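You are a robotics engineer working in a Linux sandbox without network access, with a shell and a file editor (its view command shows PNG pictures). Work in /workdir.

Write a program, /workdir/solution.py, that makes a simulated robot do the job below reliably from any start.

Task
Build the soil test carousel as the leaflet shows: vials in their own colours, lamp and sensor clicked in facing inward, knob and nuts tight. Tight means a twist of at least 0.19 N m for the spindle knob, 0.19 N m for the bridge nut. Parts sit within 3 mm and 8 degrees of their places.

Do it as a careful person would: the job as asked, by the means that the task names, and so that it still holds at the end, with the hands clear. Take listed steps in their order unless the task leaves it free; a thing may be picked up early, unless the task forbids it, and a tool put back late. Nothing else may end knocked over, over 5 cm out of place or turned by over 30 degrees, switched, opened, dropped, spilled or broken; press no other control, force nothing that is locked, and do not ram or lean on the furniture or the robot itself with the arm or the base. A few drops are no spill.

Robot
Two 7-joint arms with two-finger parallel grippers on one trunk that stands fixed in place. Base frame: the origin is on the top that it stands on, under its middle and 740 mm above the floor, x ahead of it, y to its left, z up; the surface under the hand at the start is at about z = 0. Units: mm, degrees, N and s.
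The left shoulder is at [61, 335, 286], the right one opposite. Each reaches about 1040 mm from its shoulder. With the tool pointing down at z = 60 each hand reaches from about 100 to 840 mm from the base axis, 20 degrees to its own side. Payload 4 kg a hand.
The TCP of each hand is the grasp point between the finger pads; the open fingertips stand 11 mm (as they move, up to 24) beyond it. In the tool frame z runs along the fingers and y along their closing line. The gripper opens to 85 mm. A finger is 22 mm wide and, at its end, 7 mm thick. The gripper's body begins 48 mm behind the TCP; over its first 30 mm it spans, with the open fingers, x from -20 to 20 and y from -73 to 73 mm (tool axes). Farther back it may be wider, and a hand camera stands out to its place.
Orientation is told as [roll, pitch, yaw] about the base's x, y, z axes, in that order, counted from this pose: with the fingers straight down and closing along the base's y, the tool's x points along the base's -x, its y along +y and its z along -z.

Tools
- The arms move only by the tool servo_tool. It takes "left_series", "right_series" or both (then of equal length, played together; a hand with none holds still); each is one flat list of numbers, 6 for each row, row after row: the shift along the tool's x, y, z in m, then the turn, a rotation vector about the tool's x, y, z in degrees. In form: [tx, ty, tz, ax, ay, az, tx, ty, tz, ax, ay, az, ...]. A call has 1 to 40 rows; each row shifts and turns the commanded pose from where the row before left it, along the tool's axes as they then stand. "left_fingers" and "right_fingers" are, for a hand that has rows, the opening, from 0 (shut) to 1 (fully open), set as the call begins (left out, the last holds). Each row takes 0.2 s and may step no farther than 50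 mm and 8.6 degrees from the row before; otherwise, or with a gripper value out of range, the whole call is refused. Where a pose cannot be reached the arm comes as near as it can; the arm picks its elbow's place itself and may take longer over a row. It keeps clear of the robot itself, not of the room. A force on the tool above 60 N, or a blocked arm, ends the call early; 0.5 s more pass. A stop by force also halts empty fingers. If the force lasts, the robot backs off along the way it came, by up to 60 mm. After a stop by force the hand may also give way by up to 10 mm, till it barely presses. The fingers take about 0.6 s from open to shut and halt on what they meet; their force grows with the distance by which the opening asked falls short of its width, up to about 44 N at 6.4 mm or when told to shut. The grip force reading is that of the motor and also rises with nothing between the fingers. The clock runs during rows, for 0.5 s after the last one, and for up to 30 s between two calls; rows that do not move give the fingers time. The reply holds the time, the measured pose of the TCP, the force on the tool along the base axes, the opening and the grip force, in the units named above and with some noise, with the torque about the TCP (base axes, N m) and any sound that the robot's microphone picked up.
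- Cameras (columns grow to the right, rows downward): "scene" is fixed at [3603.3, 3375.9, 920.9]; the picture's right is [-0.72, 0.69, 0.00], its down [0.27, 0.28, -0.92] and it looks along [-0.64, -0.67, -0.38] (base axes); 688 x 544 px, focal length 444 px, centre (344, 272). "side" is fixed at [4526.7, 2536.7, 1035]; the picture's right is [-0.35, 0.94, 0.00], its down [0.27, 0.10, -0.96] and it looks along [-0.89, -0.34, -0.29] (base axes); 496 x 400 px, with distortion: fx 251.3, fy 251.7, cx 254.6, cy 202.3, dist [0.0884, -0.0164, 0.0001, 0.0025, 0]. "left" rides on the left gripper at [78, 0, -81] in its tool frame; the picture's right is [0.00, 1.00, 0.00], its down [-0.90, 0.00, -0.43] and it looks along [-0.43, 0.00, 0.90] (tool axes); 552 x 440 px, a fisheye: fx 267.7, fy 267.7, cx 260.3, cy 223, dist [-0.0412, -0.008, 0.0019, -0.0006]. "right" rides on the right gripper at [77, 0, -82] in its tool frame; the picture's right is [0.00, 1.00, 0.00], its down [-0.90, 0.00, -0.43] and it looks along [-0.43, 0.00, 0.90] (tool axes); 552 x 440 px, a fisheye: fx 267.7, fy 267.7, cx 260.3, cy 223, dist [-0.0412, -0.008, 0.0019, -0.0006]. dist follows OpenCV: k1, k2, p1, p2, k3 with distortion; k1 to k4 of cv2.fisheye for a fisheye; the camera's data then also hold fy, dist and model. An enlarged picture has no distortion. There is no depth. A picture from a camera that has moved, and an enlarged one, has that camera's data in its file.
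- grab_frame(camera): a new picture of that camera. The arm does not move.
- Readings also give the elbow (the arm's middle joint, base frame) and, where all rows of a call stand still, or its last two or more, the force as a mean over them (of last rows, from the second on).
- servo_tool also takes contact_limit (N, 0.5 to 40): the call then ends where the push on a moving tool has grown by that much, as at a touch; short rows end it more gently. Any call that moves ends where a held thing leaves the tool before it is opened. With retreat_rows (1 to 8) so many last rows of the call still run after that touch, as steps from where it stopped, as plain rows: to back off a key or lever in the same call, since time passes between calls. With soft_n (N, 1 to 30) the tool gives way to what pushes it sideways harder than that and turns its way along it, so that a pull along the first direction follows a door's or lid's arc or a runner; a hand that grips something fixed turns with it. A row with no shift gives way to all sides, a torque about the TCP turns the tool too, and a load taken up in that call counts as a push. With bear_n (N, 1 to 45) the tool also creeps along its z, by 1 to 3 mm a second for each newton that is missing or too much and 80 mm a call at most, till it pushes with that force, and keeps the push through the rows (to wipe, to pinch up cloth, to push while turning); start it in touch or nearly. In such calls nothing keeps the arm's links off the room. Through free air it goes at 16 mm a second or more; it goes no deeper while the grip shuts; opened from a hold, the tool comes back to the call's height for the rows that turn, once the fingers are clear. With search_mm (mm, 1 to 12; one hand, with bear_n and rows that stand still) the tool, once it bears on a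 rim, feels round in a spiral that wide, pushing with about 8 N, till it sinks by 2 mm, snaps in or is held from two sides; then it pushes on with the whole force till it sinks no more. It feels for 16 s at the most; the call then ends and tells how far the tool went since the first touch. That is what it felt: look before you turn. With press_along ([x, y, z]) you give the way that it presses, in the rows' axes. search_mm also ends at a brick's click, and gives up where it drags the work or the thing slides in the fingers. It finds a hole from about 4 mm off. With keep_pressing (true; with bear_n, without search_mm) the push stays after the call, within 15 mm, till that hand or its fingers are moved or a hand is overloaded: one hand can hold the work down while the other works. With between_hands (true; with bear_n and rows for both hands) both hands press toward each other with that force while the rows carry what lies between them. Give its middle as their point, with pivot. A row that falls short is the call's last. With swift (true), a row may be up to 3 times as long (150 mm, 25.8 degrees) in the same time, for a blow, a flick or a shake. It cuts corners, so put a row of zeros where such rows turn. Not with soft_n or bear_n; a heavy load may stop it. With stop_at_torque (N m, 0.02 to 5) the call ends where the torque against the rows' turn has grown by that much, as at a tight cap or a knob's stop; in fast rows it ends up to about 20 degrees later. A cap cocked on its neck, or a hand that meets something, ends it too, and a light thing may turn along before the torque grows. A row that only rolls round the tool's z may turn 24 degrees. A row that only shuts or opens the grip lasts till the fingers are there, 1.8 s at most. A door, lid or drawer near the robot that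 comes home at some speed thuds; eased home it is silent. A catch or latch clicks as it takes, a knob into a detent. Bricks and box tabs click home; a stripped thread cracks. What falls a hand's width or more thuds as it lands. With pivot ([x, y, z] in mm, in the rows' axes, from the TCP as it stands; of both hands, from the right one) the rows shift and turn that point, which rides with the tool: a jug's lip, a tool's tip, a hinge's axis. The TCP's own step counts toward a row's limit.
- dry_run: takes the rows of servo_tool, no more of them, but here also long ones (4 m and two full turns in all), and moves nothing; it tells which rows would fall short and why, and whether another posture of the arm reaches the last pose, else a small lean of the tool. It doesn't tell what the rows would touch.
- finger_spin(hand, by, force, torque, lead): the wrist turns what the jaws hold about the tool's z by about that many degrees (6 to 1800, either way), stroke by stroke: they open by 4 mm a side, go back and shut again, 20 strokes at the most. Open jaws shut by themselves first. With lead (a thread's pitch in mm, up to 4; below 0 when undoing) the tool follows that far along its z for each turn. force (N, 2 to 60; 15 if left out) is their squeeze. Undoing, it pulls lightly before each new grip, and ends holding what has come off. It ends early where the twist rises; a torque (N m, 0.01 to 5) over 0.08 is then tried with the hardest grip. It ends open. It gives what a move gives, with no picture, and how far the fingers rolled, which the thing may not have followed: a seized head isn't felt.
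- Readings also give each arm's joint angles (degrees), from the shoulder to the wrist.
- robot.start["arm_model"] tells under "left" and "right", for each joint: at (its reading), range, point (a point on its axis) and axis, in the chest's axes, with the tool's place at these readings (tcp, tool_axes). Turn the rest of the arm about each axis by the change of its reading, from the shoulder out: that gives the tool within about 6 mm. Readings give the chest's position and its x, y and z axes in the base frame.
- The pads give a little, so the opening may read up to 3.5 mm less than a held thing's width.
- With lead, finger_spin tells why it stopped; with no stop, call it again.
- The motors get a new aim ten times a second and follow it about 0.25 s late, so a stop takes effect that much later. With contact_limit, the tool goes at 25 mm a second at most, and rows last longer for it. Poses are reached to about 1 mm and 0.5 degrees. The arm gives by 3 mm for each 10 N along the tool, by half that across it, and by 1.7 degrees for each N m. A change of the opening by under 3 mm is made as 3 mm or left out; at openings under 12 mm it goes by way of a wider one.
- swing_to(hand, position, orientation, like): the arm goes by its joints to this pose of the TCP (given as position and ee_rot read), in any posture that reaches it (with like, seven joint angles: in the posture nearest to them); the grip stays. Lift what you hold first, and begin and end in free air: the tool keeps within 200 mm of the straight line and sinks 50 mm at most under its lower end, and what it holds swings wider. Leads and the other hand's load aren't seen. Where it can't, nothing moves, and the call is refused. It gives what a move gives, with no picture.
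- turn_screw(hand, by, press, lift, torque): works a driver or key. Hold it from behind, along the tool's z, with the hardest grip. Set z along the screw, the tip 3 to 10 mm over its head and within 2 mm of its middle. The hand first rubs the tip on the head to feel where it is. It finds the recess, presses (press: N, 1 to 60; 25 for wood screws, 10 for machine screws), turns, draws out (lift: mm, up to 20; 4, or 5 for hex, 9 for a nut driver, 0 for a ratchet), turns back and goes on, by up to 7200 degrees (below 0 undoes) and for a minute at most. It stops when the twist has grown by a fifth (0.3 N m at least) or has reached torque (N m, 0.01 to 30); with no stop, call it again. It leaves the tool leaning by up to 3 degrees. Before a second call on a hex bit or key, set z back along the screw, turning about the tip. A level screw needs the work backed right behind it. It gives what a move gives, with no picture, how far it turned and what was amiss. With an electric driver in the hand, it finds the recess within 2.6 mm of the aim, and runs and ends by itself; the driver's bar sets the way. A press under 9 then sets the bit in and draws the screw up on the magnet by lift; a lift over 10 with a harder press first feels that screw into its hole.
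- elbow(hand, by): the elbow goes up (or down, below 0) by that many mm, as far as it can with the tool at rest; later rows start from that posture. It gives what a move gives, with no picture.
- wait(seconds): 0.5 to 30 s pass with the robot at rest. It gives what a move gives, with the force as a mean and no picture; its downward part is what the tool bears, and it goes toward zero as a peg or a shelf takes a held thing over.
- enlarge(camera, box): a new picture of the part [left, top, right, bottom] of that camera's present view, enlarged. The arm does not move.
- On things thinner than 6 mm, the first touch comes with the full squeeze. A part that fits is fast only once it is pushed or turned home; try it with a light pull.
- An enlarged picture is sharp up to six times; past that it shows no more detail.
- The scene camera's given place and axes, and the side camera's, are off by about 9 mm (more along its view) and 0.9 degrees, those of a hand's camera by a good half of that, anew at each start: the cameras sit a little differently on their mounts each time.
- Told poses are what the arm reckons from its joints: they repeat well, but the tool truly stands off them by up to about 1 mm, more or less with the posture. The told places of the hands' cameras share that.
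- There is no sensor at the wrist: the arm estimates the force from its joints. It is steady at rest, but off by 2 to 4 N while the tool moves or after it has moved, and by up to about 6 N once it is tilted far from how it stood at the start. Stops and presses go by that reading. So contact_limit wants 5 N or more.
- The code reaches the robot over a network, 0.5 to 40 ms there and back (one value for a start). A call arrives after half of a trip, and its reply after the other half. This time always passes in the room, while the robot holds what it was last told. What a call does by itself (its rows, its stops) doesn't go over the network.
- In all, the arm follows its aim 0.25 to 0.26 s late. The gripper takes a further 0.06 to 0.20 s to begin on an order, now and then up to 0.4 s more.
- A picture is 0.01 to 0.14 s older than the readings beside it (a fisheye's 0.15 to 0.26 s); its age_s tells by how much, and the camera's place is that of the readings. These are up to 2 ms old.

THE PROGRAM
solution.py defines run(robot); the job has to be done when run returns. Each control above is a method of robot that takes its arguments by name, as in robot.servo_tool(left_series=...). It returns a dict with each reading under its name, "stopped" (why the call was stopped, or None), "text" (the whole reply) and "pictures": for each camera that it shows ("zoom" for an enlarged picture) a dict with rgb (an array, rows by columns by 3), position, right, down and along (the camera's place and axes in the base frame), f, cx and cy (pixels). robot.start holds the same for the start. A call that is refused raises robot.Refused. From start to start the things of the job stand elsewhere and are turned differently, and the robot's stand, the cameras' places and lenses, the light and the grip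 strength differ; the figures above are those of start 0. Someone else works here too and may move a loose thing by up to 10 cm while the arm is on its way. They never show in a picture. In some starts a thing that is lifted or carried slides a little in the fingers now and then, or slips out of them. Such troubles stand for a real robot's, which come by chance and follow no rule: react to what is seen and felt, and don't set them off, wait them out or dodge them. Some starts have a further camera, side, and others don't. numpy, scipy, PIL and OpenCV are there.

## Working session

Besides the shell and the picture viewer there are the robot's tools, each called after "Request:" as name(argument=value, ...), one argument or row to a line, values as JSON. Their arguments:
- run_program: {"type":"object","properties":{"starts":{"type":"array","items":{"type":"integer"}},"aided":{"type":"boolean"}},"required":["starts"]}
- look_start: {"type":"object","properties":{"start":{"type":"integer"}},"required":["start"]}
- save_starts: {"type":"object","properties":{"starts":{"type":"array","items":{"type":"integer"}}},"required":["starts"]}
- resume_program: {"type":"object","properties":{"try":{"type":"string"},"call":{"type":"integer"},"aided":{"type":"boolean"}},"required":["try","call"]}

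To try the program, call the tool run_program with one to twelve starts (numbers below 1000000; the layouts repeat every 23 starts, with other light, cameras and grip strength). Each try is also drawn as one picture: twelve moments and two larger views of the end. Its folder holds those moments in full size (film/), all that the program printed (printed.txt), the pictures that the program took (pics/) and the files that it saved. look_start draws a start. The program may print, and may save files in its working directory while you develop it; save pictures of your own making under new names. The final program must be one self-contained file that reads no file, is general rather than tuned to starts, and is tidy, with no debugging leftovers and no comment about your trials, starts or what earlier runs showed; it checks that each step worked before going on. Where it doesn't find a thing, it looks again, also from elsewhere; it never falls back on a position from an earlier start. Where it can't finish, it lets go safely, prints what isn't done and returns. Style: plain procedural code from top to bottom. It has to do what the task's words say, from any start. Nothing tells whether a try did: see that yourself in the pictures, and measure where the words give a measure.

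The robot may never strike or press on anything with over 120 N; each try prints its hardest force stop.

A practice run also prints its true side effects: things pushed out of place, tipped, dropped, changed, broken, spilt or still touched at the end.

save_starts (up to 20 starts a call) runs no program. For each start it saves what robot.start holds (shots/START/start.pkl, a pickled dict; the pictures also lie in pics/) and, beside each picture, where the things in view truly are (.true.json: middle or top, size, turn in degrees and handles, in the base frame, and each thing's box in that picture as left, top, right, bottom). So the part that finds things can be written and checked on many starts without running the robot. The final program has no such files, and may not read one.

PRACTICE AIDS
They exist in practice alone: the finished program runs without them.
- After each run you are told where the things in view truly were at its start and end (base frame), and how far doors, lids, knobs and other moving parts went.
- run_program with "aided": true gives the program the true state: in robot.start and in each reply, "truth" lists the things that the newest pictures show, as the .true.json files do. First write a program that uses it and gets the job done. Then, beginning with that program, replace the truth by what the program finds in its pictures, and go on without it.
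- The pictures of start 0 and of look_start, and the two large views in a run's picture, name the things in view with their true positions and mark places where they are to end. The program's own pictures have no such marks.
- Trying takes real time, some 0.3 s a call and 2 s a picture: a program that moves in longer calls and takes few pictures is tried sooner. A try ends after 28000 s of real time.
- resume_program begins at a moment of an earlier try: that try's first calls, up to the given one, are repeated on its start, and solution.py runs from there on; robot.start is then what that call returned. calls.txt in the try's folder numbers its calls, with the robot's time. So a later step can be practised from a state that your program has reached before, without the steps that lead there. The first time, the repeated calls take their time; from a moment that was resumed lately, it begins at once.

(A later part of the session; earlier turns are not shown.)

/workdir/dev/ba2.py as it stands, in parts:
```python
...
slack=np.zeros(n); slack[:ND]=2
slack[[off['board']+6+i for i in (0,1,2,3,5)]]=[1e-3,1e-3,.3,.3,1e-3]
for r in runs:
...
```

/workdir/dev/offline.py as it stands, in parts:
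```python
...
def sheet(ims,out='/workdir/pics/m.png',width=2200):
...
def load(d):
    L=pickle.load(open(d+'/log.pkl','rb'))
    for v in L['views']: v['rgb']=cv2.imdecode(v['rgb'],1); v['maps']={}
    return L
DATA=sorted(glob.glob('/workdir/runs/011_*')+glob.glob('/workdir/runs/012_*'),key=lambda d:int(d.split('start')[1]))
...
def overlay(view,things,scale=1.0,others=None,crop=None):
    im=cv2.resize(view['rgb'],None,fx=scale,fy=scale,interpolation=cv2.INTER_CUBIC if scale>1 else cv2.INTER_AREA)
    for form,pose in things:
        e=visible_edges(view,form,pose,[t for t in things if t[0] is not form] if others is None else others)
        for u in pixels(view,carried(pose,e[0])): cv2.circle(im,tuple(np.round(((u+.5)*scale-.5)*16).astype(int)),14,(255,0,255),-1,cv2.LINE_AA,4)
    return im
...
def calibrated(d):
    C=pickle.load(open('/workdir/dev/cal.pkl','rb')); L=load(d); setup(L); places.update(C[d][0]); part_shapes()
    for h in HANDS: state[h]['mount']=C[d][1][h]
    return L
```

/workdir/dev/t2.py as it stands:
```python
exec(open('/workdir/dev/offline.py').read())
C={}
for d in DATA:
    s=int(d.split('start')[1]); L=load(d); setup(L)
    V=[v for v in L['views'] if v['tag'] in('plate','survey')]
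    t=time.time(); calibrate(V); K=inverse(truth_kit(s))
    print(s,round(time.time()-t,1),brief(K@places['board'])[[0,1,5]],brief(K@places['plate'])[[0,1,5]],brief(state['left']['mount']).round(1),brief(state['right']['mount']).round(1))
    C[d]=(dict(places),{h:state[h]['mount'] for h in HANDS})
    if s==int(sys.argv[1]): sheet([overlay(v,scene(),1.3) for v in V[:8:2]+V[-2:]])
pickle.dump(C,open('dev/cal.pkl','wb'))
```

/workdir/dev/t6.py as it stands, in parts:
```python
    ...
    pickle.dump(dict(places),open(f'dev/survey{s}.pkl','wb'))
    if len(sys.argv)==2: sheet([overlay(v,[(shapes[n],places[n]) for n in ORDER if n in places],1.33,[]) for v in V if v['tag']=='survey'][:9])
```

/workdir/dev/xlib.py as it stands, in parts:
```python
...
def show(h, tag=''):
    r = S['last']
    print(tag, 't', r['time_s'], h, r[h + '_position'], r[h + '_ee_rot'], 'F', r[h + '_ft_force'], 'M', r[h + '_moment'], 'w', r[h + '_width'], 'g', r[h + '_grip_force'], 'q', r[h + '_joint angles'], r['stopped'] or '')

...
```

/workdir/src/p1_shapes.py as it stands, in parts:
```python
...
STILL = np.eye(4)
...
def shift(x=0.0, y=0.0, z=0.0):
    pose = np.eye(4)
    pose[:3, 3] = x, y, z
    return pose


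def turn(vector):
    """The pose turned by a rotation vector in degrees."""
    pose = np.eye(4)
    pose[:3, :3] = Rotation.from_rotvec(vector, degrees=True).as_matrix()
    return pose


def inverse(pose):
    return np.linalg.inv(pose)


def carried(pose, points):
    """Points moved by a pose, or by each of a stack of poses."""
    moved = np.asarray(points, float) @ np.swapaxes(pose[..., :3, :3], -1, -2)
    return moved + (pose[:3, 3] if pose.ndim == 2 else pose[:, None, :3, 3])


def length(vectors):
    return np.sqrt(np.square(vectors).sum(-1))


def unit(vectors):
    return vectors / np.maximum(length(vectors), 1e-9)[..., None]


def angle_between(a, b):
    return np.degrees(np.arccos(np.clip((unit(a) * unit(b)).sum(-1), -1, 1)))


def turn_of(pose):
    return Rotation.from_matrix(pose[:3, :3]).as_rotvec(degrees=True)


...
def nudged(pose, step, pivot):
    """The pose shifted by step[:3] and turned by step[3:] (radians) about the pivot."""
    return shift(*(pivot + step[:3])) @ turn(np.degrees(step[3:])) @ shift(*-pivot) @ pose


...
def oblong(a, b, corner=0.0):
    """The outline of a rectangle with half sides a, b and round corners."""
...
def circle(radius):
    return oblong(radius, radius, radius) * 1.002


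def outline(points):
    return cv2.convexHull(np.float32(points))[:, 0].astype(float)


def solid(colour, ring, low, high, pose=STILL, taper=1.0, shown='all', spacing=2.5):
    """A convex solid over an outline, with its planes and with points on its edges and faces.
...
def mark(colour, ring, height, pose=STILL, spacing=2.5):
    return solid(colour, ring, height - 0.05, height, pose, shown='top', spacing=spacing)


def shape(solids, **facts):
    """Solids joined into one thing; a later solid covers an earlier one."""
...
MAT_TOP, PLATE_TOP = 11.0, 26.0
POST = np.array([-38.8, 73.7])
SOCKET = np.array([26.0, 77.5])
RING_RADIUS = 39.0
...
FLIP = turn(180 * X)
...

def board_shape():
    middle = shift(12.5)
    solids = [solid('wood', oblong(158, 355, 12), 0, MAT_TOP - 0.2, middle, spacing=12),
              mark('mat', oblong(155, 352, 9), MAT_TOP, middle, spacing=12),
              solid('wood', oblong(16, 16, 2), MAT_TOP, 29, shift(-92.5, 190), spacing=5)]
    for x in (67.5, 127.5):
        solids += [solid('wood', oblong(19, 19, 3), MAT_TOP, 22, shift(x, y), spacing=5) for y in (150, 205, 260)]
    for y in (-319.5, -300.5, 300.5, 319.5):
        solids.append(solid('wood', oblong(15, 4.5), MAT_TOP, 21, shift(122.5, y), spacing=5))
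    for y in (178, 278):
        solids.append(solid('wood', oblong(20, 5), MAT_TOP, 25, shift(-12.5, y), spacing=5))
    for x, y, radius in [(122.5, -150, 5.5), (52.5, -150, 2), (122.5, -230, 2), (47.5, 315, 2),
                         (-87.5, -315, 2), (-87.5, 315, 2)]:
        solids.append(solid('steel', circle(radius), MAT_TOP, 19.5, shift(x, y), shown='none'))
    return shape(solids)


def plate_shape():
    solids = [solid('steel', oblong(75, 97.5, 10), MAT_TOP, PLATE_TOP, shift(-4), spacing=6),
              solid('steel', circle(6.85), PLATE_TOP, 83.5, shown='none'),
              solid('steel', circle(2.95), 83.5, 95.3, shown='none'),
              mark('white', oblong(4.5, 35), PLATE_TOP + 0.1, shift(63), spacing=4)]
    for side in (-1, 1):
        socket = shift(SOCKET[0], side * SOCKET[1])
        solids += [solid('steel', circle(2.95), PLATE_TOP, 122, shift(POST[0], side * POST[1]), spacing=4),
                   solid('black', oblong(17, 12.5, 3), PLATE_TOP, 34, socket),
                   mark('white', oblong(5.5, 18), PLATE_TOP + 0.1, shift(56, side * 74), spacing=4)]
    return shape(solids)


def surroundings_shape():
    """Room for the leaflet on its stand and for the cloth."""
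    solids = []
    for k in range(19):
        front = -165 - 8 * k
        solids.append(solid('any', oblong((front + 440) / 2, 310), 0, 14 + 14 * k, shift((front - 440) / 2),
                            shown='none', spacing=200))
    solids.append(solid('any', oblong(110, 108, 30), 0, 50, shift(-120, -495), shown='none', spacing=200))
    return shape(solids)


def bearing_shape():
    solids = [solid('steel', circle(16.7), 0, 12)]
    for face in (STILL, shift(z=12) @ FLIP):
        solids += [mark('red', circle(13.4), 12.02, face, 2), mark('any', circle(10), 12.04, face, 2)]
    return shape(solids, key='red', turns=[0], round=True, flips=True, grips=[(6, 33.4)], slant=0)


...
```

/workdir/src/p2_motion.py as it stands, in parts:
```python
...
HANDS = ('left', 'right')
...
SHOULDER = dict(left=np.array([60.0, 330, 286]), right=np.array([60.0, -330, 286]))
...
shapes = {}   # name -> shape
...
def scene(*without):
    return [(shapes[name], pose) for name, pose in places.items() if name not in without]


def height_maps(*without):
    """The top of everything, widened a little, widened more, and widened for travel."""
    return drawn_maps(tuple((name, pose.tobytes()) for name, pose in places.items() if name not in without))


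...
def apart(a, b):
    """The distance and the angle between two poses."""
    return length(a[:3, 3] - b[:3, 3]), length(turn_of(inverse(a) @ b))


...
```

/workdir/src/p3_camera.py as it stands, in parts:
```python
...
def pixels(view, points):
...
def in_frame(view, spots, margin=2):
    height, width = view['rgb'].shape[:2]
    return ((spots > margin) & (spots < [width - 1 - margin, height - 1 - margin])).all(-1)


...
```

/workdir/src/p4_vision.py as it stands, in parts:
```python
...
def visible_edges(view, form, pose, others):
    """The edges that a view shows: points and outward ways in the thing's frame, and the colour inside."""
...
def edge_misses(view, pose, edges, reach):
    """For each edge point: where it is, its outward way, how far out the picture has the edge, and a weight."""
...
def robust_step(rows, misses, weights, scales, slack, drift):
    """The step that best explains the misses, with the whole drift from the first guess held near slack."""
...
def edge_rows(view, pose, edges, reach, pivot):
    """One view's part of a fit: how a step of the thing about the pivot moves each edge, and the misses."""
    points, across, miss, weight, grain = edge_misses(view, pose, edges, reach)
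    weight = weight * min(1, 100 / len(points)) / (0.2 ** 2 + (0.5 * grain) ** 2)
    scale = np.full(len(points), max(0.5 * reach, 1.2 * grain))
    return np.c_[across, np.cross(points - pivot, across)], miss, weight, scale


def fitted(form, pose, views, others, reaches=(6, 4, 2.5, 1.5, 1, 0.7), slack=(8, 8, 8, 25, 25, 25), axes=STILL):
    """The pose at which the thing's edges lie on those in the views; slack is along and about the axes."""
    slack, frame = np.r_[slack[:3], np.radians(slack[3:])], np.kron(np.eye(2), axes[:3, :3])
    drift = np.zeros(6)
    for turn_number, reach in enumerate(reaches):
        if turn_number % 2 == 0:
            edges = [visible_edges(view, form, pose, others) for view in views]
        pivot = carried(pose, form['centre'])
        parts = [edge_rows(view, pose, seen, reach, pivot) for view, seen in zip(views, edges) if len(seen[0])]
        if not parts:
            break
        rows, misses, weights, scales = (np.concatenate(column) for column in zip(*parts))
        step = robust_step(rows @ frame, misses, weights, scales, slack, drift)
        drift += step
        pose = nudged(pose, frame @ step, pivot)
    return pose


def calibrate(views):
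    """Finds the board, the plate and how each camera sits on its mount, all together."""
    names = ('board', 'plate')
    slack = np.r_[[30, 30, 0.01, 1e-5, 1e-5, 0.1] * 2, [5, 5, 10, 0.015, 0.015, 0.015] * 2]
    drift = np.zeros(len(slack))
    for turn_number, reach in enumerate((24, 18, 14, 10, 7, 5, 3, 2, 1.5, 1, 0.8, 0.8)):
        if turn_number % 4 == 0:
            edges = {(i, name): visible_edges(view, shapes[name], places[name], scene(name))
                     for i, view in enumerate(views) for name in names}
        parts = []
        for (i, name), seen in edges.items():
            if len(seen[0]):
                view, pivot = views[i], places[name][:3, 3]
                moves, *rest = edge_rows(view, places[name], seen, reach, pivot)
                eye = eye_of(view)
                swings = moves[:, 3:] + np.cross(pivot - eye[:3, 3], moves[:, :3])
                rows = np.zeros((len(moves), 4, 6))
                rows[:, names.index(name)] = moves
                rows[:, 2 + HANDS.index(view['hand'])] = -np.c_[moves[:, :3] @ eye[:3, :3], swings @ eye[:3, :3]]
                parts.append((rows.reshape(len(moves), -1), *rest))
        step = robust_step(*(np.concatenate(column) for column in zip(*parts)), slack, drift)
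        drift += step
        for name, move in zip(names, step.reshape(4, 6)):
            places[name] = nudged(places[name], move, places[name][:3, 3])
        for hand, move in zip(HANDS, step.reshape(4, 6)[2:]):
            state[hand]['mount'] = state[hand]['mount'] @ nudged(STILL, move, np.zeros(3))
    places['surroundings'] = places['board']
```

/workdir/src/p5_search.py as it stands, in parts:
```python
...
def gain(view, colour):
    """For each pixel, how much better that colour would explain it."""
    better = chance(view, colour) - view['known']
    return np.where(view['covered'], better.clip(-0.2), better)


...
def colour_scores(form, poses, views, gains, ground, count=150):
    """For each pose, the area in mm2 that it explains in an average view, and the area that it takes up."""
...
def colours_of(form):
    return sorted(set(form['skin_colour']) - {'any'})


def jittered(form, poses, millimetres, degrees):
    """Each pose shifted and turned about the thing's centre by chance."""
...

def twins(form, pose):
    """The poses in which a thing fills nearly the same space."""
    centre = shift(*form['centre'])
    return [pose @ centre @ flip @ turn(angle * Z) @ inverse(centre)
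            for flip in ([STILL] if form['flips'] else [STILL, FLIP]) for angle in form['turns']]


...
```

```bash
cd /workdir && python - <<'EOF'
p=open('/workdir/src/p1_shapes.py').read()
a=p.index("def board_shape():"); b=p.index("def bearing_shape():")
p=p[:a]+'''def board_shape():
    middle = shift(12.5)
    solids = [solid('wood', oblong(160, 359, 12), 0, 10, middle, spacing=12),
              mark('mat', oblong(156, 355.5, 9), MAT_TOP - 0.5, middle, spacing=12),
              mark('white', oblong(7, 48), MAT_TOP, shift(158), spacing=5),
              solid('wood', oblong(15.8, 15.8, 2), MAT_TOP, 28.5, shift(-92.5, 190), spacing=5)]
    for x in (67.5, 127.5):
        solids += [solid('wood', oblong(18.9, 18.9, 3), MAT_TOP, 22, shift(x, y), spacing=5) for y in (150, 205, 260)]
    for y in (-319.5, -300.5, 300.5, 319.5):
        solids.append(solid('wood', oblong(14.7, 4.3), MAT_TOP, 20.5, shift(122.5, y), spacing=5))
    for y in (178, 278):
        solids.append(solid('wood', oblong(19.9, 4.9), MAT_TOP, 24.5, shift(-12.5, y), spacing=5))
    for x, y, radius in [(122.5, -150, 5.5), (52.5, -150, 2), (122.5, -230, 2), (47.5, 315, 2),
                         (-87.5, -315, 2), (-87.5, 315, 2)]:
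        solids.append(solid('steel', circle(radius), MAT_TOP, 19.5, shift(x, y), shown='none'))
    return shape(solids)


def plate_shape():
    solids = [solid('steel', oblong(74.7, 97.6, 10), MAT_TOP, PLATE_TOP, shift(-3.9), spacing=6),
              solid('steel', circle(6.85), PLATE_TOP, 83.5, spacing=4),
              solid('steel', circle(2.95), 83.5, 95.3, spacing=4),
              mark('white', oblong(4.7, 35), PLATE_TOP + 0.1, shift(63.1), spacing=4)]
    for side in (-1, 1):
        socket = shift(SOCKET[0], side * SOCKET[1])
        solids += [solid('steel', circle(2.95), PLATE_TOP, 122, shift(POST[0], side * POST[1]), spacing=4),
                   solid('black', oblong(17, 13, 3), PLATE_TOP, 34, socket),
                   mark('white', oblong(5.7, 18.1), PLATE_TOP + 0.1, shift(56.1, side * 74), spacing=4)]
    return shape(solids)


def surroundings_shape():
    """Room for the leaflet on its stand and for the cloth."""
    solids = []
    for k in range(19):
        front = -165 - 8 * k
        solids.append(solid('white', oblong((front + 440) / 2, 310), 0, 14 + 14 * k, shift((front - 440) / 2),
                            shown='none', spacing=200))
    solids.append(solid('yellow', oblong(110, 108, 30), 0, 50, shift(-120, -495), shown='none', spacing=200))
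    return shape(solids)


'''+p[b:]
p=p.replace("SOCKET = np.array([26.0, 77.5])","SOCKET = np.array([26.1, 77.9])").replace("POST = np.array([-38.8, 73.7])","POST = np.array([-38.9, 74.0])")
open('/workdir/src/p1_shapes.py','w').write(p)
p=open('/workdir/dev/ba2.py').read()
p=p.replace("slack[[off['board']+6+i for i in (0,1,2,3,5)]]=[1e-3,1e-3,.3,.3,1e-3]","slack[[off['board']+6*k+i for k in range(4,14) for i in (0,1)]]=.02; slack[off['plate']+6*3+5]=1e-3; slack[off['plate']+6+0:off['plate']+6+2]=.02")
open('/workdir/dev/ba2.py','w').write(p)
EOF
python dev/t2.py 99 | cut -c1-60 | head -5; python dev/ba2.py
```

```text
0 2.0 [-0.25  0.41 -0.01] [ 0.12  0.17 -0.01] [-4.2  7.2  3.
1 1.8 [-0.98 -0.16 -0.13] [-0.48 -0.59 -0.08] [-0.6 -4.3  7.
2 1.9 [ 0.28  0.51 -0.05] [ 0.86  0.35 -0.03] [-2.  -1.5  3.
3 1.9 [ 0.75 -0.18 -0.08] [ 1.3  -0.58  0.02] [ -2.    5.6 -
4 1.8 [0.88 0.13 0.04] [1.12 0.17 0.  ] [-1.9 -1.9 14.6  0.2
0 0.21430136938645364
1 0.19257577034186765
2 0.18540326689993047
3 0.1841721081779099
board 0 wood [ 12.38   0.07 159.84 359.96   7.7    9.13] [-0.1  0.1 -0.2  1.   7.7 -0.9]
board 1 mat [ 12.32  -0.01 155.98 355.79  10.45   9.88] [-0.2 -0.  -0.   0.3  0.  -0.6]
board 2 white [156.39  -0.02   7.15  50.13  10.95  11.07] [-1.6 -0.   0.2  2.1  0.   0.1]
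board 3 wood [-92.66 189.97  15.82  15.71  11.28  28.7 ] [-0.2 -0.   0.  -0.1  0.3  0.2]
board 4 wood [ 67.49 150.    18.92  18.98  11.25  22.41] [-0.   0.   0.   0.1  0.3  0.4]
board 5 wood [ 67.49 205.    18.94  18.97  11.49  22.46] [-0.   0.   0.   0.1  0.5  0.5]
board 6 wood [ 67.49 260.    18.92  18.89  11.33  22.55] [-0.   0.   0.  -0.   0.3  0.5]
board 7 wood [127.51 149.99  18.94  18.99  11.25  22.38] [ 0.  -0.   0.   0.1  0.3  0.4]
board 8 wood [127.51 205.    18.89  18.94  11.34  22.44] [ 0.  -0.  -0.   0.   0.3  0.4]
board 9 wood [127.51 260.    18.81  18.91  11.4   22.44] [ 0.  -0.  -0.1  0.   0.4  0.4]
board 10 wood [ 122.51 -319.51   14.56    4.24   11.51   20.69] [ 0.  -0.  -0.1 -0.1  0.5  0.2]
board 11 wood [ 122.51 -300.5    14.53    4.26   11.17   20.79] [ 0.   0.  -0.2 -0.   0.2  0.3]
board 12 wood [122.5  300.5   14.54   4.35  11.87  20.53] [ 0.  -0.  -0.2  0.   0.9  0. ]
board 13 wood [122.5  319.5   14.57   4.38  12.16  20.56] [ 0.  -0.  -0.1  0.1  1.2  0.1]
board 14 wood [-12.7  177.85  19.92   4.88  11.39  24.68] [-0.2 -0.2  0.  -0.   0.4  0.2]
board 15 wood [-12.75 277.87  19.93   4.82  11.5   24.78] [-0.2 -0.1  0.  -0.1  0.5  0.3]
plate 0 steel [-3.81  0.03 74.73 97.71 11.73 25.67] [ 0.1  0.   0.   0.1  0.7 -0.3]
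plate 1 steel [-0.   -0.    6.64  6.86 26.52 82.4 ] [-0.  -0.  -0.2  0.   0.5 -1.1]
plate 2 steel [ 0.15 -0.01  2.87  2.89 84.79 94.78] [ 0.2 -0.  -0.1 -0.1  1.3 -0.5]
plate 3 white [63.23  0.07  4.71 35.09 26.05 26.1 ] [0.1 0.1 0.  0.1 0.  0. ]
plate 4 steel [-38.81 -73.94   2.85   2.94  26.05 123.  ] [ 0.1  0.1 -0.1 -0.   0.   1. ]
plate 5 black [ 26.2  -77.88  16.93  12.91  26.41  34.5 ] [ 0.1  0.  -0.1 -0.1  0.4  0.5]
plate 6 white [ 56.14 -73.87   5.68  18.08  26.05  26.29] [ 0.   0.1 -0.  -0.   0.   0.2]
plate 7 steel [-38.8   74.05   3.     2.87  25.99 122.96] [ 0.1  0.1  0.  -0.1 -0.   1. ]
plate 8 black [26.22 78.04 16.97 12.98 26.41 34.27] [ 0.1  0.1 -0.  -0.   0.4  0.3]
plate 9 white [56.19 74.08  5.66 18.13 26.05 26.14] [ 0.1  0.1 -0.   0.   0.   0. ]
plate vs board [[ 0.19  0.23  0.23  0.14  0.13  0.18  0.1   0.21  0.21  0.11  0.23  0.18  0.17  0.22]
 [-0.15 -0.12 -0.12  0.01  0.01 -0.11 -0.14 -0.06 -0.11 -0.13 -0.1  -0.19 -0.18 -0.16]
 [ 0.01  0.    0.02  0.   -0.03  0.    0.   -0.02 -0.01 -0.01  0.01  0.    0.    0.02]]
left plate [-0.3  0.1 -0.7] [-0.03  0.05  0.02] [543. -35. 185.   0.   0. -85.]
left plate [-0.3  0.2 -0.1] [ 0.05 -0.08  0.02] [562. -23. 183.  16.  15.  23.]
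left plate [-0.5 -0.5 -0.2] [0.18 0.02 0.  ] [377. -41. 177. -16.  16. 101.]
left plate [ 0.1  0.4 -0.2] [ 0.01 -0.   -0.07] [ 427.  -49.  185.  -22.    0. -101.]
left survey [ 0.1  0.6 -0.1] [-0.1  -0.04 -0.  ] [548. -31. 279.  -0.   0. -89.]
left survey [ 0.5 -0.  -0.3] [ 0.02  0.01 -0.01] [601. -17. 274.  15.  16.  47.]
left survey [-0.5 -0.4 -0.2] [ 0.03 -0.03 -0.03] [359. -35. 279.   0.   0.  65.]
left survey [-0.6  0.3  0.3] [ 0.11  0.01 -0.12] [363. -58. 274. -16. -16. -62.]
left survey [-0.7 -0.   0.1] [-0.03 -0.1  -0.01] [199.  -8. 279.  -0.  -0. -82.]
left survey [-0.  -0.1  0. ] [-0.01  0.02  0.02] [328.  13. 274.  16.  15.  17.]
right plate [ 0.3 -0.3  0. ] [-0.21 -0.08 -0.16] [521.  41. 184.  -0.   0. -71.]
right plate [-0.  -1.4 -1. ] [ 0.24  0.01 -0.23] [510.  54. 183. -16.  16.  37.]
right plate [ 0.2 -2.2 -0.2] [0.08 0.06 0.  ] [377.  28. 177. -16. -16. 122.]
right plate [-0.1 -0.4  0.1] [-0.08  0.12 -0.01] [ 464.   22.  187.    0.  -22. -112.]
right survey [ 0.4 -0.3  0.5] [ 0.03  0.14 -0.08] [556.  -3. 269. -16. -16. -87.]
right survey [-1.3 -0.2 -0.2] [-0.   -0.07  0.03] [572.  23. 257. -16.  16.   7.]
right survey [-0.3 -0.6  0.5] [ 0.   -0.09 -0.05] [585.  20. 279.   0.   0.  10.]
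right survey [0.  0.  0.1] [ 0.07  0.11 -0.17] [ 438.   13.  269.  -16.  -16. -103.]
left plate [ 0.2  0.1 -0.9] [-0.    0.09 -0.1 ] [ 473.  -15.  184.   -0.   -0. -105.]
left plate [-0.4 -0.3 -0.5] [0.03 0.1  0.04] [532.  -2. 182.  16.  16.   2.]
left plate [-0.1 -0.3 -0.6] [ 0.01  0.05 -0.04] [318. -10. 183. -16.  16. 100.]
left plate [ 0.1 -0.4 -0.4] [-0.03  0.06 -0.15] [601. -24. 185.  16. -16. -36.]
left survey [-1.4 -0.5 -1.5] [-0.14  0.13 -0.12] [576.  -8. 254. -22.   0. -52.]
left survey [-0.7  0.4  0.3] [-0.02 -0.05 -0.18] [633.   1. 263. -15.  16.  59.]
left survey [-0.1 -0.2 -0.7] [ 0.03  0.03 -0.04] [619. -13. 279.   0.  -0.  74.]
left survey [-0.7 -0.6 -0. ] [0.03 0.12 0.06] [523. -26. 269. -16. -16. -64.]
left survey [ 0.4 -0.1 -0.8] [ 0.06 -0.1  -0.1 ] [446. -10. 279.  -0.   0. -80.]
left survey [ 0.1 -0.1 -0.7] [-0.02  0.06 -0.  ] [562.   2. 272.  15.  16.  28.]
left survey [-0.2 -0.1 -0.4] [-0.01 -0.01 -0.06] [264. -29. 279.  -0.   0.  60.]
left survey [ 0.3  0.  -0.5] [ 0.05  0.07 -0.09] [266. -62. 272. -16. -16. -58.]
left survey [-0.   0.  -0.1] [ 0.02 -0.05 -0.06] [ 240. -103.  273.  -16.  -15.  -17.]
left survey [-0.   0.1 -0.6] [-0.01  0.07 -0.02] [296. -26. 272.  22.  -0.  56.]
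right plate [ 2.4 -3.   1.1] [ 0.16  0.27 -0.04] [654.  52. 185.   0.   0. -52.]
right plate [0.4 0.8 1.3] [-0.47  0.22 -0.1 ] [556.  60. 180. -22.  -0.  60.]
right plate [-0.3 -3.8  0.8] [ 0.24 -0.23 -0.19] [ 574.   40.  188.   -0.  -22. -130.]
right plate [-0.9  0.7  1.7] [-0.47 -0.1  -0.15] [507.  47. 177. -15. -16. 103.]
```

```bash
cd /workdir && cat > dev/t9.py <<'EOF'
exec(open('/workdir/dev/offline.py').read())
from scipy.optimize import least_squares
B=pickle.load(open('dev/ba2.pkl','rb'))
def P(x): return shift(*x[:3])@turn(x[3:6])
for mode in (0,1,2):
  allr=[]
  for d,V,ml,mr in B:
    out=[]
    for h,m in zip(HANDS,(ml,mr)):
        W=[v for v in V if v[0]==h]
        def res(x,pr=True):
            r=[]
            for _,tag,tool,p0,p in W:
                G=shift(*SHOULDER[h])@P(x[6:])@shift(*-SHOULDER[h])
                a=G@p0@m@P(x); b=p@m; pts=carried(tool,[[35,0,b[2,3]-100]]); 
                q=carried(inverse(b),pts); r.append(np.r_[(carried(a,q)-pts)[0],turn_of(inverse(b)@a)*2])
            r=np.array(r)
            return np.r_[r.ravel(),x[6:9]/(1e-3,1,1)[mode],x[9:]/(1e-4,1e-4,.15)[mode]] if pr else r
        x=least_squares(res,np.zeros(12)).x; r=res(x,False); allr.append(r); out+=[x[:3].round(1),x[6:].round(1),length(r[:,:3]).max().round(1)]
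    if mode==1: print(d[-7:],*out)
  r=np.vstack(allr); print('mode',mode,r.std(0).round(2),np.percentile(length(r[:,:3]),[50,90,99]).round(2))
EOF
python dev/t9.py
```

```text
mode 0 [0.5  0.59 0.44 0.16 0.18 0.18] [0.66 1.4  2.38]
_start0 [ 0.1  0.3 -0.3] [-0.2  0.1 -0.4  0.   0.   0. ] 1.5 [-0.  -0.9  0.2] [-0.2 -0.5 -0.1 -0.   0.  -0. ] 0.5
_start1 [-0.9  0.2 -0.1] [-0.4  0.1 -0.8  0.   0.  -0. ] 1.2 [0.4 0.1 0.1] [-0.1  0.1 -0.3  0.  -0.  -0. ] 1.0
_start2 [ 0.3  0.2 -0.3] [-0.2 -0.1 -0.6  0.   0.  -0. ] 1.3 [ 0.1 -0.3  0.8] [ 0.1 -0.4 -0.1 -0.  -0.  -0. ] 0.7
_start3 [0.3 0.3 0.6] [-0.6  0.2  0.1 -0.   0.  -0. ] 0.6 [ 1.1  0.5 -0.2] [ 0.6 -0.3 -0.2 -0.  -0.  -0. ] 1.1
_start4 [ 0.1 -0.5  0.2] [ 0.1  0.3 -0.1 -0.   0.   0. ] 1.0 [ 0.5 -0.2 -0.2] [-0.2 -0.1 -0.2 -0.   0.   0. ] 0.9
_start5 [ 1.  -0.2 -0.8] [ 0.2 -0.1 -0.5  0.   0.   0. ] 1.3 [ 0.2  0.1 -0.4] [-0.   0.2 -0.7 -0.   0.   0. ] 1.8
_start7 [0.8 1.2 0.8] [ 0.7 -0.4  0.1  0.  -0.   0. ] 1.0 [0.  0.1 0.7] [-0.2  0.3  0.  -0.   0.   0. ] 1.2
_start8 [ 0.2  0.3 -0. ] [-0.1  0.1 -0.3  0.   0.   0. ] 0.7 [-0.3  0.7 -0.2] [-0.1 -0.6 -0.4 -0.   0.  -0. ] 1.1
start10 [ 0.1  0.2 -0.2] [-0.2 -0.1 -0.8  0.   0.  -0. ] 2.1 [ 1.8 -1.6 -2. ] [ 0.5 -1.3 -0.1 -0.  -0.  -0. ] 0.7
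start12 [ 0.1  0.1 -0.1] [-0.   0.2 -0.4  0.   0.  -0. ] 0.7 [-0.3  0.3  0.4] [ 0.   0.2 -0.  -0.   0.  -0. ] 0.7
start13 [0.1 0.2 0.1] [-0.2 -0.1 -0.2  0.   0.  -0. ] 1.2 [-1.2  1.5 -0. ] [-0.4 -0.3 -0.3 -0.   0.   0. ] 1.6
start14 [-2.4 -0.6 -0.3] [-0.9  1.5 -0.4  0.   0.   0. ] 1.0 [-0.1 -0.5  0.5] [-0.2 -0.1  0.1 -0.  -0.  -0. ] 1.2
start19 [0.4 0.3 0.2] [-0.   0.4 -0.3  0.   0.   0. ] 0.6 [-0.   0.1 -0. ] [-0.1  0.  -0.2 -0.   0.   0. ] 0.7
start20 [-0.2  0.1 -0.2] [-0.2 -0.1 -0.5  0.   0.   0. ] 1.2 [ 0.6 -0.9 -0.1] [-0.6 -1.1 -0.3 -0.   0.  -0. ] 0.6
mode 1 [0.36 0.36 0.42 0.16 0.18 0.18] [0.48 1.03 1.6 ]
mode 2 [0.34 0.35 0.4  0.16 0.17 0.16] [0.46 1.01 1.48]
```

```bash
cd /workdir && python - <<'EOF'
p=open('/workdir/src/p1_shapes.py').read()
p=p.replace("""    solids = [solid('wood', oblong(160, 359, 12), 0, 10, middle, spacing=12),
              mark('mat', oblong(156, 355.5, 9), MAT_TOP - 0.5, middle, spacing=12),
              mark('white', oblong(7, 48), MAT_TOP, shift(158), spacing=5),""","""    solids = [solid('wood', oblong(160, 360, 12), 0, 9.5, middle, shown='top', spacing=12),
              mark('mat', oblong(156, 356, 9), 10, middle, spacing=12),
              solid('mat', oblong(156, 356, 9), 0, MAT_TOP, middle, shown='none', spacing=200),
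              mark('white', oblong(7.1, 50.1), MAT_TOP + 0.1, shift(156.5), spacing=5),""")
p=p.replace("oblong(18.9, 18.9, 3), MAT_TOP, 22,","oblong(18.9, 18.9, 3), MAT_TOP, 22.4,").replace("oblong(14.7, 4.3), MAT_TOP, 20.5","oblong(14.6, 4.3), MAT_TOP, 20.7")
p=p.replace("MAT_TOP, PLATE_TOP, shift(-3.9)","MAT_TOP, PLATE_TOP - 0.3, shift(-3.8)").replace("PLATE_TOP, 122,","PLATE_TOP, 123,").replace("PLATE_TOP, 34, socket","PLATE_TOP, 34.3, socket")
p=p.replace("""circle(6.85), PLATE_TOP, 83.5, spacing=4),
              solid('steel', circle(2.95), 83.5, 95.3, spacing=4)""","""outline(np.minimum(circle(6.85), [4.3, 9])), PLATE_TOP, 82.7, spacing=4),
              solid('steel', circle(2.9), 82.7, 95, spacing=4)""")
p=p.replace("[26.1, 77.9]","[26.2, 78.0]").replace("[-38.9, 74.0]","[-38.8, 74.0]").replace("shift(63.1)","shift(63.2)").replace("shift(56.1,","shift(56.2,")
open('/workdir/src/p1_shapes.py','w').write(p)

p=open('/workdir/src/p4_vision.py').read()
a=p.index("def fitted("); b=p.index("def calibrate(")
p=p[:a]+'''def fitted(form, pose, views, others, reaches=(3, 2, 1.5, 1, 0.7), slack=(8, 8, 8, 25, 25, 25), axes=STILL):
    """The pose at which the thing's edges lie on those in the views; slack is along and about the axes.

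    Also gives how many of its edge points an average view bears out, and how many it should show.
    """
    frame = np.kron(np.eye(2), axes[:3, :3])
    slack = np.r_[slack[:3], np.radians(slack[3:]), [0.6 if len(views) > 1 else 0.001] * 3 * len(views)]
    drift, borne, count = np.zeros(len(slack)), 0.0, 0
    for turn_number, reach in enumerate(reaches):
        if turn_number % 2 == 0:
            edges = [visible_edges(view, form, pose, others) for view in views]
        pivot, parts = carried(pose, form['centre']), []
        for view, seen, offset, own in zip(views, edges, drift[6:].reshape(-1, 3), np.eye(len(views))):
            if len(seen[0]):
                moves, *rest = edge_rows(view, shift(*offset) @ pose, seen, reach, pivot)
                parts.append((np.c_[moves @ frame, np.kron(own, moves[:, :3])], *rest))
        if not parts:
            break
        rows, misses, weights, scales, strengths = (np.concatenate(column) for column in zip(*parts))
        step = robust_step(rows, misses, weights, scales, slack, drift)
        drift += step
        pose = nudged(pose, frame @ step[:6], pivot)
        borne, count = np.sqrt(strengths) @ np.exp(-((misses - rows @ step) / (1.3 * scales)) ** 2), len(misses)
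    return pose, borne / len(views), count / len(views)


'''+p[b:]
p=p.replace("""    points, across, miss, weight, grain = edge_misses(view, pose, edges, reach)
    weight = weight * min(1, 100 / len(points))""","""    points, across, miss, strength, grain = edge_misses(view, pose, edges, reach)
    weight = strength * min(1, 100 / len(points))""").replace("np.cross(points - pivot, across)], miss, weight, scale","np.cross(points - pivot, across)], miss, weight, scale, strength")
p=p.replace("parts.append((rows.reshape(len(moves), -1), *rest))","parts.append((rows.reshape(len(moves), -1), *rest[:3]))")
open('/workdir/src/p4_vision.py','w').write(p)

p=open('/workdir/src/p5_search.py').read()
a=p.index("def twins("); 
p=p[:a]+'''def levelled(form, pose):
    """The nearest pose in which the thing's axis is plumb."""
    axis = pose[:3, 2] * math.copysign(1, pose[2, 2])
    step = np.r_[0, 0, 0, unit(np.cross(axis, Z)) * math.radians(angle_between(axis, Z))]
    return nudged(pose, step, carried(pose, form['centre']))


def twins(form, pose):
    """The poses in which a thing fills nearly the same space."""
    centre = shift(*form['centre'])
    return [pose @ centre @ flip @ turn(angle * Z) @ inverse(centre)
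            for flip in ([STILL] if form['flips'] else [STILL, FLIP]) for angle in form['turns']]


def unlike(form, a, b):
    """The angle by which two poses of a thing differ in a way that matters."""
    tilt = angle_between(a[:3, 2], b[:3, 2])
    if form['flips']:
        return min(tilt, 180 - tilt)
    return tilt if form['round'] else apart(a, b)[1]


def climbed(form, poses, views, gains, ground, stages, swing=70):
    """The pose that explains most, reached by trial and error from the best of the given ones."""
    scores = colour_scores(form, poses, views, gains, ground)[0]
    for keep, millimetres in stages:
        poses = poses[np.argsort(-scores)[:keep]]
        litter = min(48, 192 // len(poses))
        young = jittered(form, np.repeat(poses, litter, 0), millimetres, millimetres * swing / form['radius'])
        young[::litter] = poses
        scores = colour_scores(form, young, views, gains, ground)[0].reshape(len(poses), litter)
        poses, scores = young[scores.argmax(1) + litter * np.arange(len(poses))], scores.max(1)
    return poses[scores.argmax()], scores.max()


def clearest(views, centre, count):
    """The views that show a place largest."""
    views = [view for view in views if in_frame(view, pixels(view, centre), 8)]
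    return sorted(views, key=lambda view: length(view['pose'][:3, 3] - centre) / view['f'])[:count]


def search(name, centres, views, hint=None):
    """A part near one of the centres: its pose, how well it matches, and its lead over its best twin."""
    form, others = shapes[name], scene(name, 'surroundings')
    ground = height_maps(*set(places) - {'surroundings'})[0], height_maps(name)[0]
    rough = []
    for centre in centres:
        near = clearest(views, centre, 5)
        if len(near) < 2:
            continue
        evidence = near, [np.array([gain(view, colour) for colour in colours_of(form)]) for view in near], ground
        seeds = np.array([shift(*centre) @ turn(heading * Z) @ turn(tilt * X) @ turn(spin * Z) @ shift(*-form['centre'])
                          for heading in range(0, 360, 15) for tilt, spin in
                          [(0, 0), (0, 7), (180, 0), (45, 0), (90, 0), (90, 90), (90, 180), (90, 270)]])
        seeds = jittered(form, np.repeat(seeds, 2, 0), 2 + form['radius'] / 12, 4)
        stages = [(24, 4), (24, 3), (16, 2.5), (12, 2), (8, 1.5), (4, 1), (2, 0.7)]
        rough.append((*climbed(form, seeds, *evidence, stages), evidence))
        if hint is not None:
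            rough.append((*climbed(form, hint[None], *evidence, [(1, 1)], 0), evidence))
    results = []
    bar = 0.6 * max([25] + [score for _, score, _ in rough])
    for pose, _, evidence in [entry for entry in rough if entry[1] > bar]:
        starts = [(twin, 70) for twin in twins(form, pose)]
        starts += [(twin, 0) for twin in twins(form, levelled(form, pose))]
        for start, swing in starts:
            twin, score = climbed(form, start[None], *evidence, [(1, 2.5), (1, 1.5), (1, 0.7)], swing)
            if score > bar:
                slack = (8, 8, 8, 25, 25, 25) if swing else (8, 8, 8, 0.01, 0.01, 25)
                twin, borne, count = fitted(form, twin, evidence[0], others, slack=slack)
                score, area = np.ravel(colour_scores(form, twin[None], *evidence, 1000))
                merit = score / 25 + borne - (0.4 if swing else 0.37) * count
                results.append((merit, twin, score / area, borne / max(count, 1)))
    if not results:
        return None, (0, 0), 0.0
    merit, pose, *match = max(results, key=lambda result: result[0])
    return pose, match, merit - max([result[0] for result in results if unlike(form, result[1], pose) > 40] + [-99])
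'''
open('/workdir/src/p5_search.py','w').write(p)
p=open('/workdir/dev/t6.py').read()
p=p.replace("],1.33,[])","],1.32,[])")
open('/workdir/dev/t6.py','w').write(p)
EOF
python dev/t2.py 99 >/dev/null; (python dev/t6.py 0 1 2 3 4 5 7 > /tmp/a.txt & python dev/t6.py 8 10 12 13 14 19 20 >/tmp/b.txt; wait; cat /tmp/a.txt /tmp/b.txt)
```

```text
0 carousel     4 [ 3.6  1.2 -3. ] 0 0 [0.37 0.41] 37.9 0.4 7.4
0 bridge       4 [-9.9 -0.5 -1.8] 0 0 [0.67 0.36] 211.7 0.2 1.2
0 nut 1        4 [308.8 354.   22.2] 0 0 [0.46 0.69] 37.2 0.3 1.0
0 nut 2        4 [16.7 34.1  6.3] 36 0 [0.47 0.24] 6.3 0.3 0.6
0 spacer 1     4 [-150.8  -74.4  -15. ] 80 0 [0.61 0.28] 122.0 0.2 0.7
0 [] 31
1 bridge       4 [-1.   9.6 -1.6] 180 0 [0.69 0.35] 213.9 0.2 1.0
1 blue vial    2 [-0.1  0.2  0.4] 180 0 [0.49 0.67] 1.3 0.3 1.1
1 nut 2        4 [ 53.1 726.5 -13.1] 0 0 [0.22 0.7 ] 130.6 0.2 0.8
1 spacer 2     4 [-0.7 -0.5  7.4] 0 0 [0.32 0.47] 120.2 0.2 0.8
1 [] 31
2 bridge       4 [11.9  0.4 -2.4] 177 0 [0.62 0.33] 184.3 0.2 1.1
2 nut 1        4 [3.7 2.3 0.9] 50 0 [0.31 0.48] 13.3 0.3 0.9
2 nut 2        4 [-712.7 -314.1  -18. ] 34 0 [0.42 0.22] 3.7 0.2 0.6
2 spacer 1     4 [-170.9  -97.4  -39.3] 81 0 [0.49 0.27] 117.7 0.3 0.5
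2 spacer 2     4 [-188.5  266.6  -40.8] 84 0 [-9.71  0.13] -469.0 0.3 0.8
2 [] 30
3 lamp         4 [ 2.2 -0.1 -3.6] 89 90 [0.46 0.63] 31.3 0.2 2.3
3 nut 2        4 [-494.7  360.    11. ] 0 0 [0.41 0.64] 126.3 0.3 1.1
3 [] 30
4 bridge       4 [ -2.6   6.5 -12.9] 180 0 [0.79 0.43] 252.4 0.3 1.3
4 bearing      4 [  38.5 -222.2    9.6] 0 0 [0.03 0.44] 106.1 0.3 1.1
4 nut 1        4 [-201.3  534.6    0.1] 0 0 [0.35 0.69] 23.0 0.2 1.2
4 [] 33
5 sensor       4 [-1.6  0.9 -4.9] 81 81 [0.67 0.71] 19.4 0.3 2.7
5 orange vial  4 [ 1.1  0.6 -4.1] 90 89 [0.48 0.77] 5.4 0.3 1.1
5 red vial     4 [-1.4  0.2 -3.7] 0 0 [0.52 0.62] 7.9 0.3 1.7
5 purple vial  4 [-2.  -0.5 -4.4] 0 0 [0.44 0.58] 3.2 0.3 1.1
5 nut 2        4 [-11.6 624.6  -2.1] 0 0 [0.21 0.65] 121.6 0.3 1.0
5 spacer 2     4 [-0.  -0.9  6.2] 180 0 [0.19 0.44] 113.1 0.3 1.1
5 [] 33
7 sensor       4 [ 2.7  2.2 -3.1] 87 86 [0.57 0.66] 8.6 0.5 3.6
7 green vial   2 [ 1.   3.9 -4.4] 0 0 [0.18 0.64] 8.3 0.3 0.9
7 orange vial  3 [ 3.9  0.3 -2.4] 89 89 [0.47 0.68] 5.2 0.3 1.0
7 blue vial    4 [ 0.1  2.7 -3.5] 87 89 [0.14 0.67] 0.7 0.3 0.9
7 nut 2        4 [-176.6  677.7  -14. ] 91 0 [0.27 0.61] 120.5 0.3 0.8
7 [] 34
8 lamp         4 [-4.4  0.6 16.5] 152 90 [0.26 0.28] 1.2 0.3 2.3
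8 nut 1        4 [-386.4  407.3   -1.4] 0 0 [0.32 0.66] 24.1 0.2 1.1
8 [] 35
10 nut 1        4 [-733.5  -37.7    9.9] 0 0 [0.33 0.67] 22.4 0.2 0.9
10 spacer 1     4 [-186.9  268.2  -34.9] 106 0 [0.45 0.13] 98.5 0.3 0.5
10 spacer 2     4 [-166.1  300.1   16.8] 7 0 [0.53 0.28] 113.2 0.3 0.4
10 [] 29
12 sensor       4 [ 4.6 -0.4 -1.4] 78 78 [0.55 0.57] 3.5 0.3 3.1
12 bridge       4 [  0.3 -14.8  -4.3] 172 0 [0.63 0.33] 184.2 0.3 1.1
12 nut 1        4 [-154.1  712.9  -11.9] 0 0 [0.16 0.61] 122.4 0.3 1.4
12 spacer 2     4 [-0.8 -0.5  6.3] 0 0 [0.1  0.48] 114.7 0.3 1.0
12 [] 29
13 funnel       4 [1.2 0.2 0.4] 92 67 [0.72 0.4 ] 1.9 0.3 1.6
13 bridge       4 [-12.9  -0.1  -1.8] 180 0 [0.68 0.38] 213.6 0.2 1.2
13 blue vial    4 [-2.7  8.4  0. ] 21 0 [0.03 0.47] 7.3 0.2 0.9
13 nut 2        4 [-833.6 -215.9  -13.9] 0 0 [0.64 0.21] 3.5 0.3 1.0
13 spacer 1     4 [-45.3 222.2   1.4] 20 0 [0.02 0.21] 79.6 0.2 0.7
13 spacer 2     4 [-59.5 188.3  53.6] 11 0 [0.35 0.23] 97.4 0.3 0.6
13 [] 31
14 bearing      4 [-0.2  2.   6.5] 28 0 [0.11 0.32] 93.9 0.3 1.0
14 nut 1        4 [ 593.5 -525.8   21.5] 0 0 [0.24 0.69] 13.6 0.2 1.1
14 nut 2        4 [669.9 159.7  22. ] 0 0 [0.2 0.6] 118.1 0.3 1.0
14 [] 32
19 nut 2        4 [-182.3  810.    -0.6] 0 180 [0.13 0.67] 16.7 0.3 1.1
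19 [] 37
20 nut 1        4 [-714.6 -249.9   -3.2] 37 0 [0.68 0.2 ] 6.9 0.2 0.9
20 spacer 1     4 [-153.7 -101.2  -38.4] 90 0 [0.71 0.26] 118.9 0.3 0.8
20 spacer 2     4 [-55.5 196.2  30.1] 34 0 [0.28 0.17] 94.5 0.3 0.9
20 [] 29
```

```bash
cd /workdir && cat > dev/t10.py <<'EOF'
exec(open('/workdir/dev/offline.py').read())
ims=[]
for s in sys.argv[1:]:
    L=calibrated([d for d in DATA if d.endswith(f'start{s}')][0]); P=pickle.load(open(f'dev/survey{s}.pkl','rb'))
    V=[v for v in L['views'] if v['tag']=='survey']
    ims+=[overlay(v,[(shapes[n],p) for n,p in P.items() if n not in ('board','plate','surroundings')],1,[]) for v in V[:2]+V[-4:]]
sheet(ims,width=2208)
EOF
python dev/t10.py 20 13
```

```text
(no output)
```

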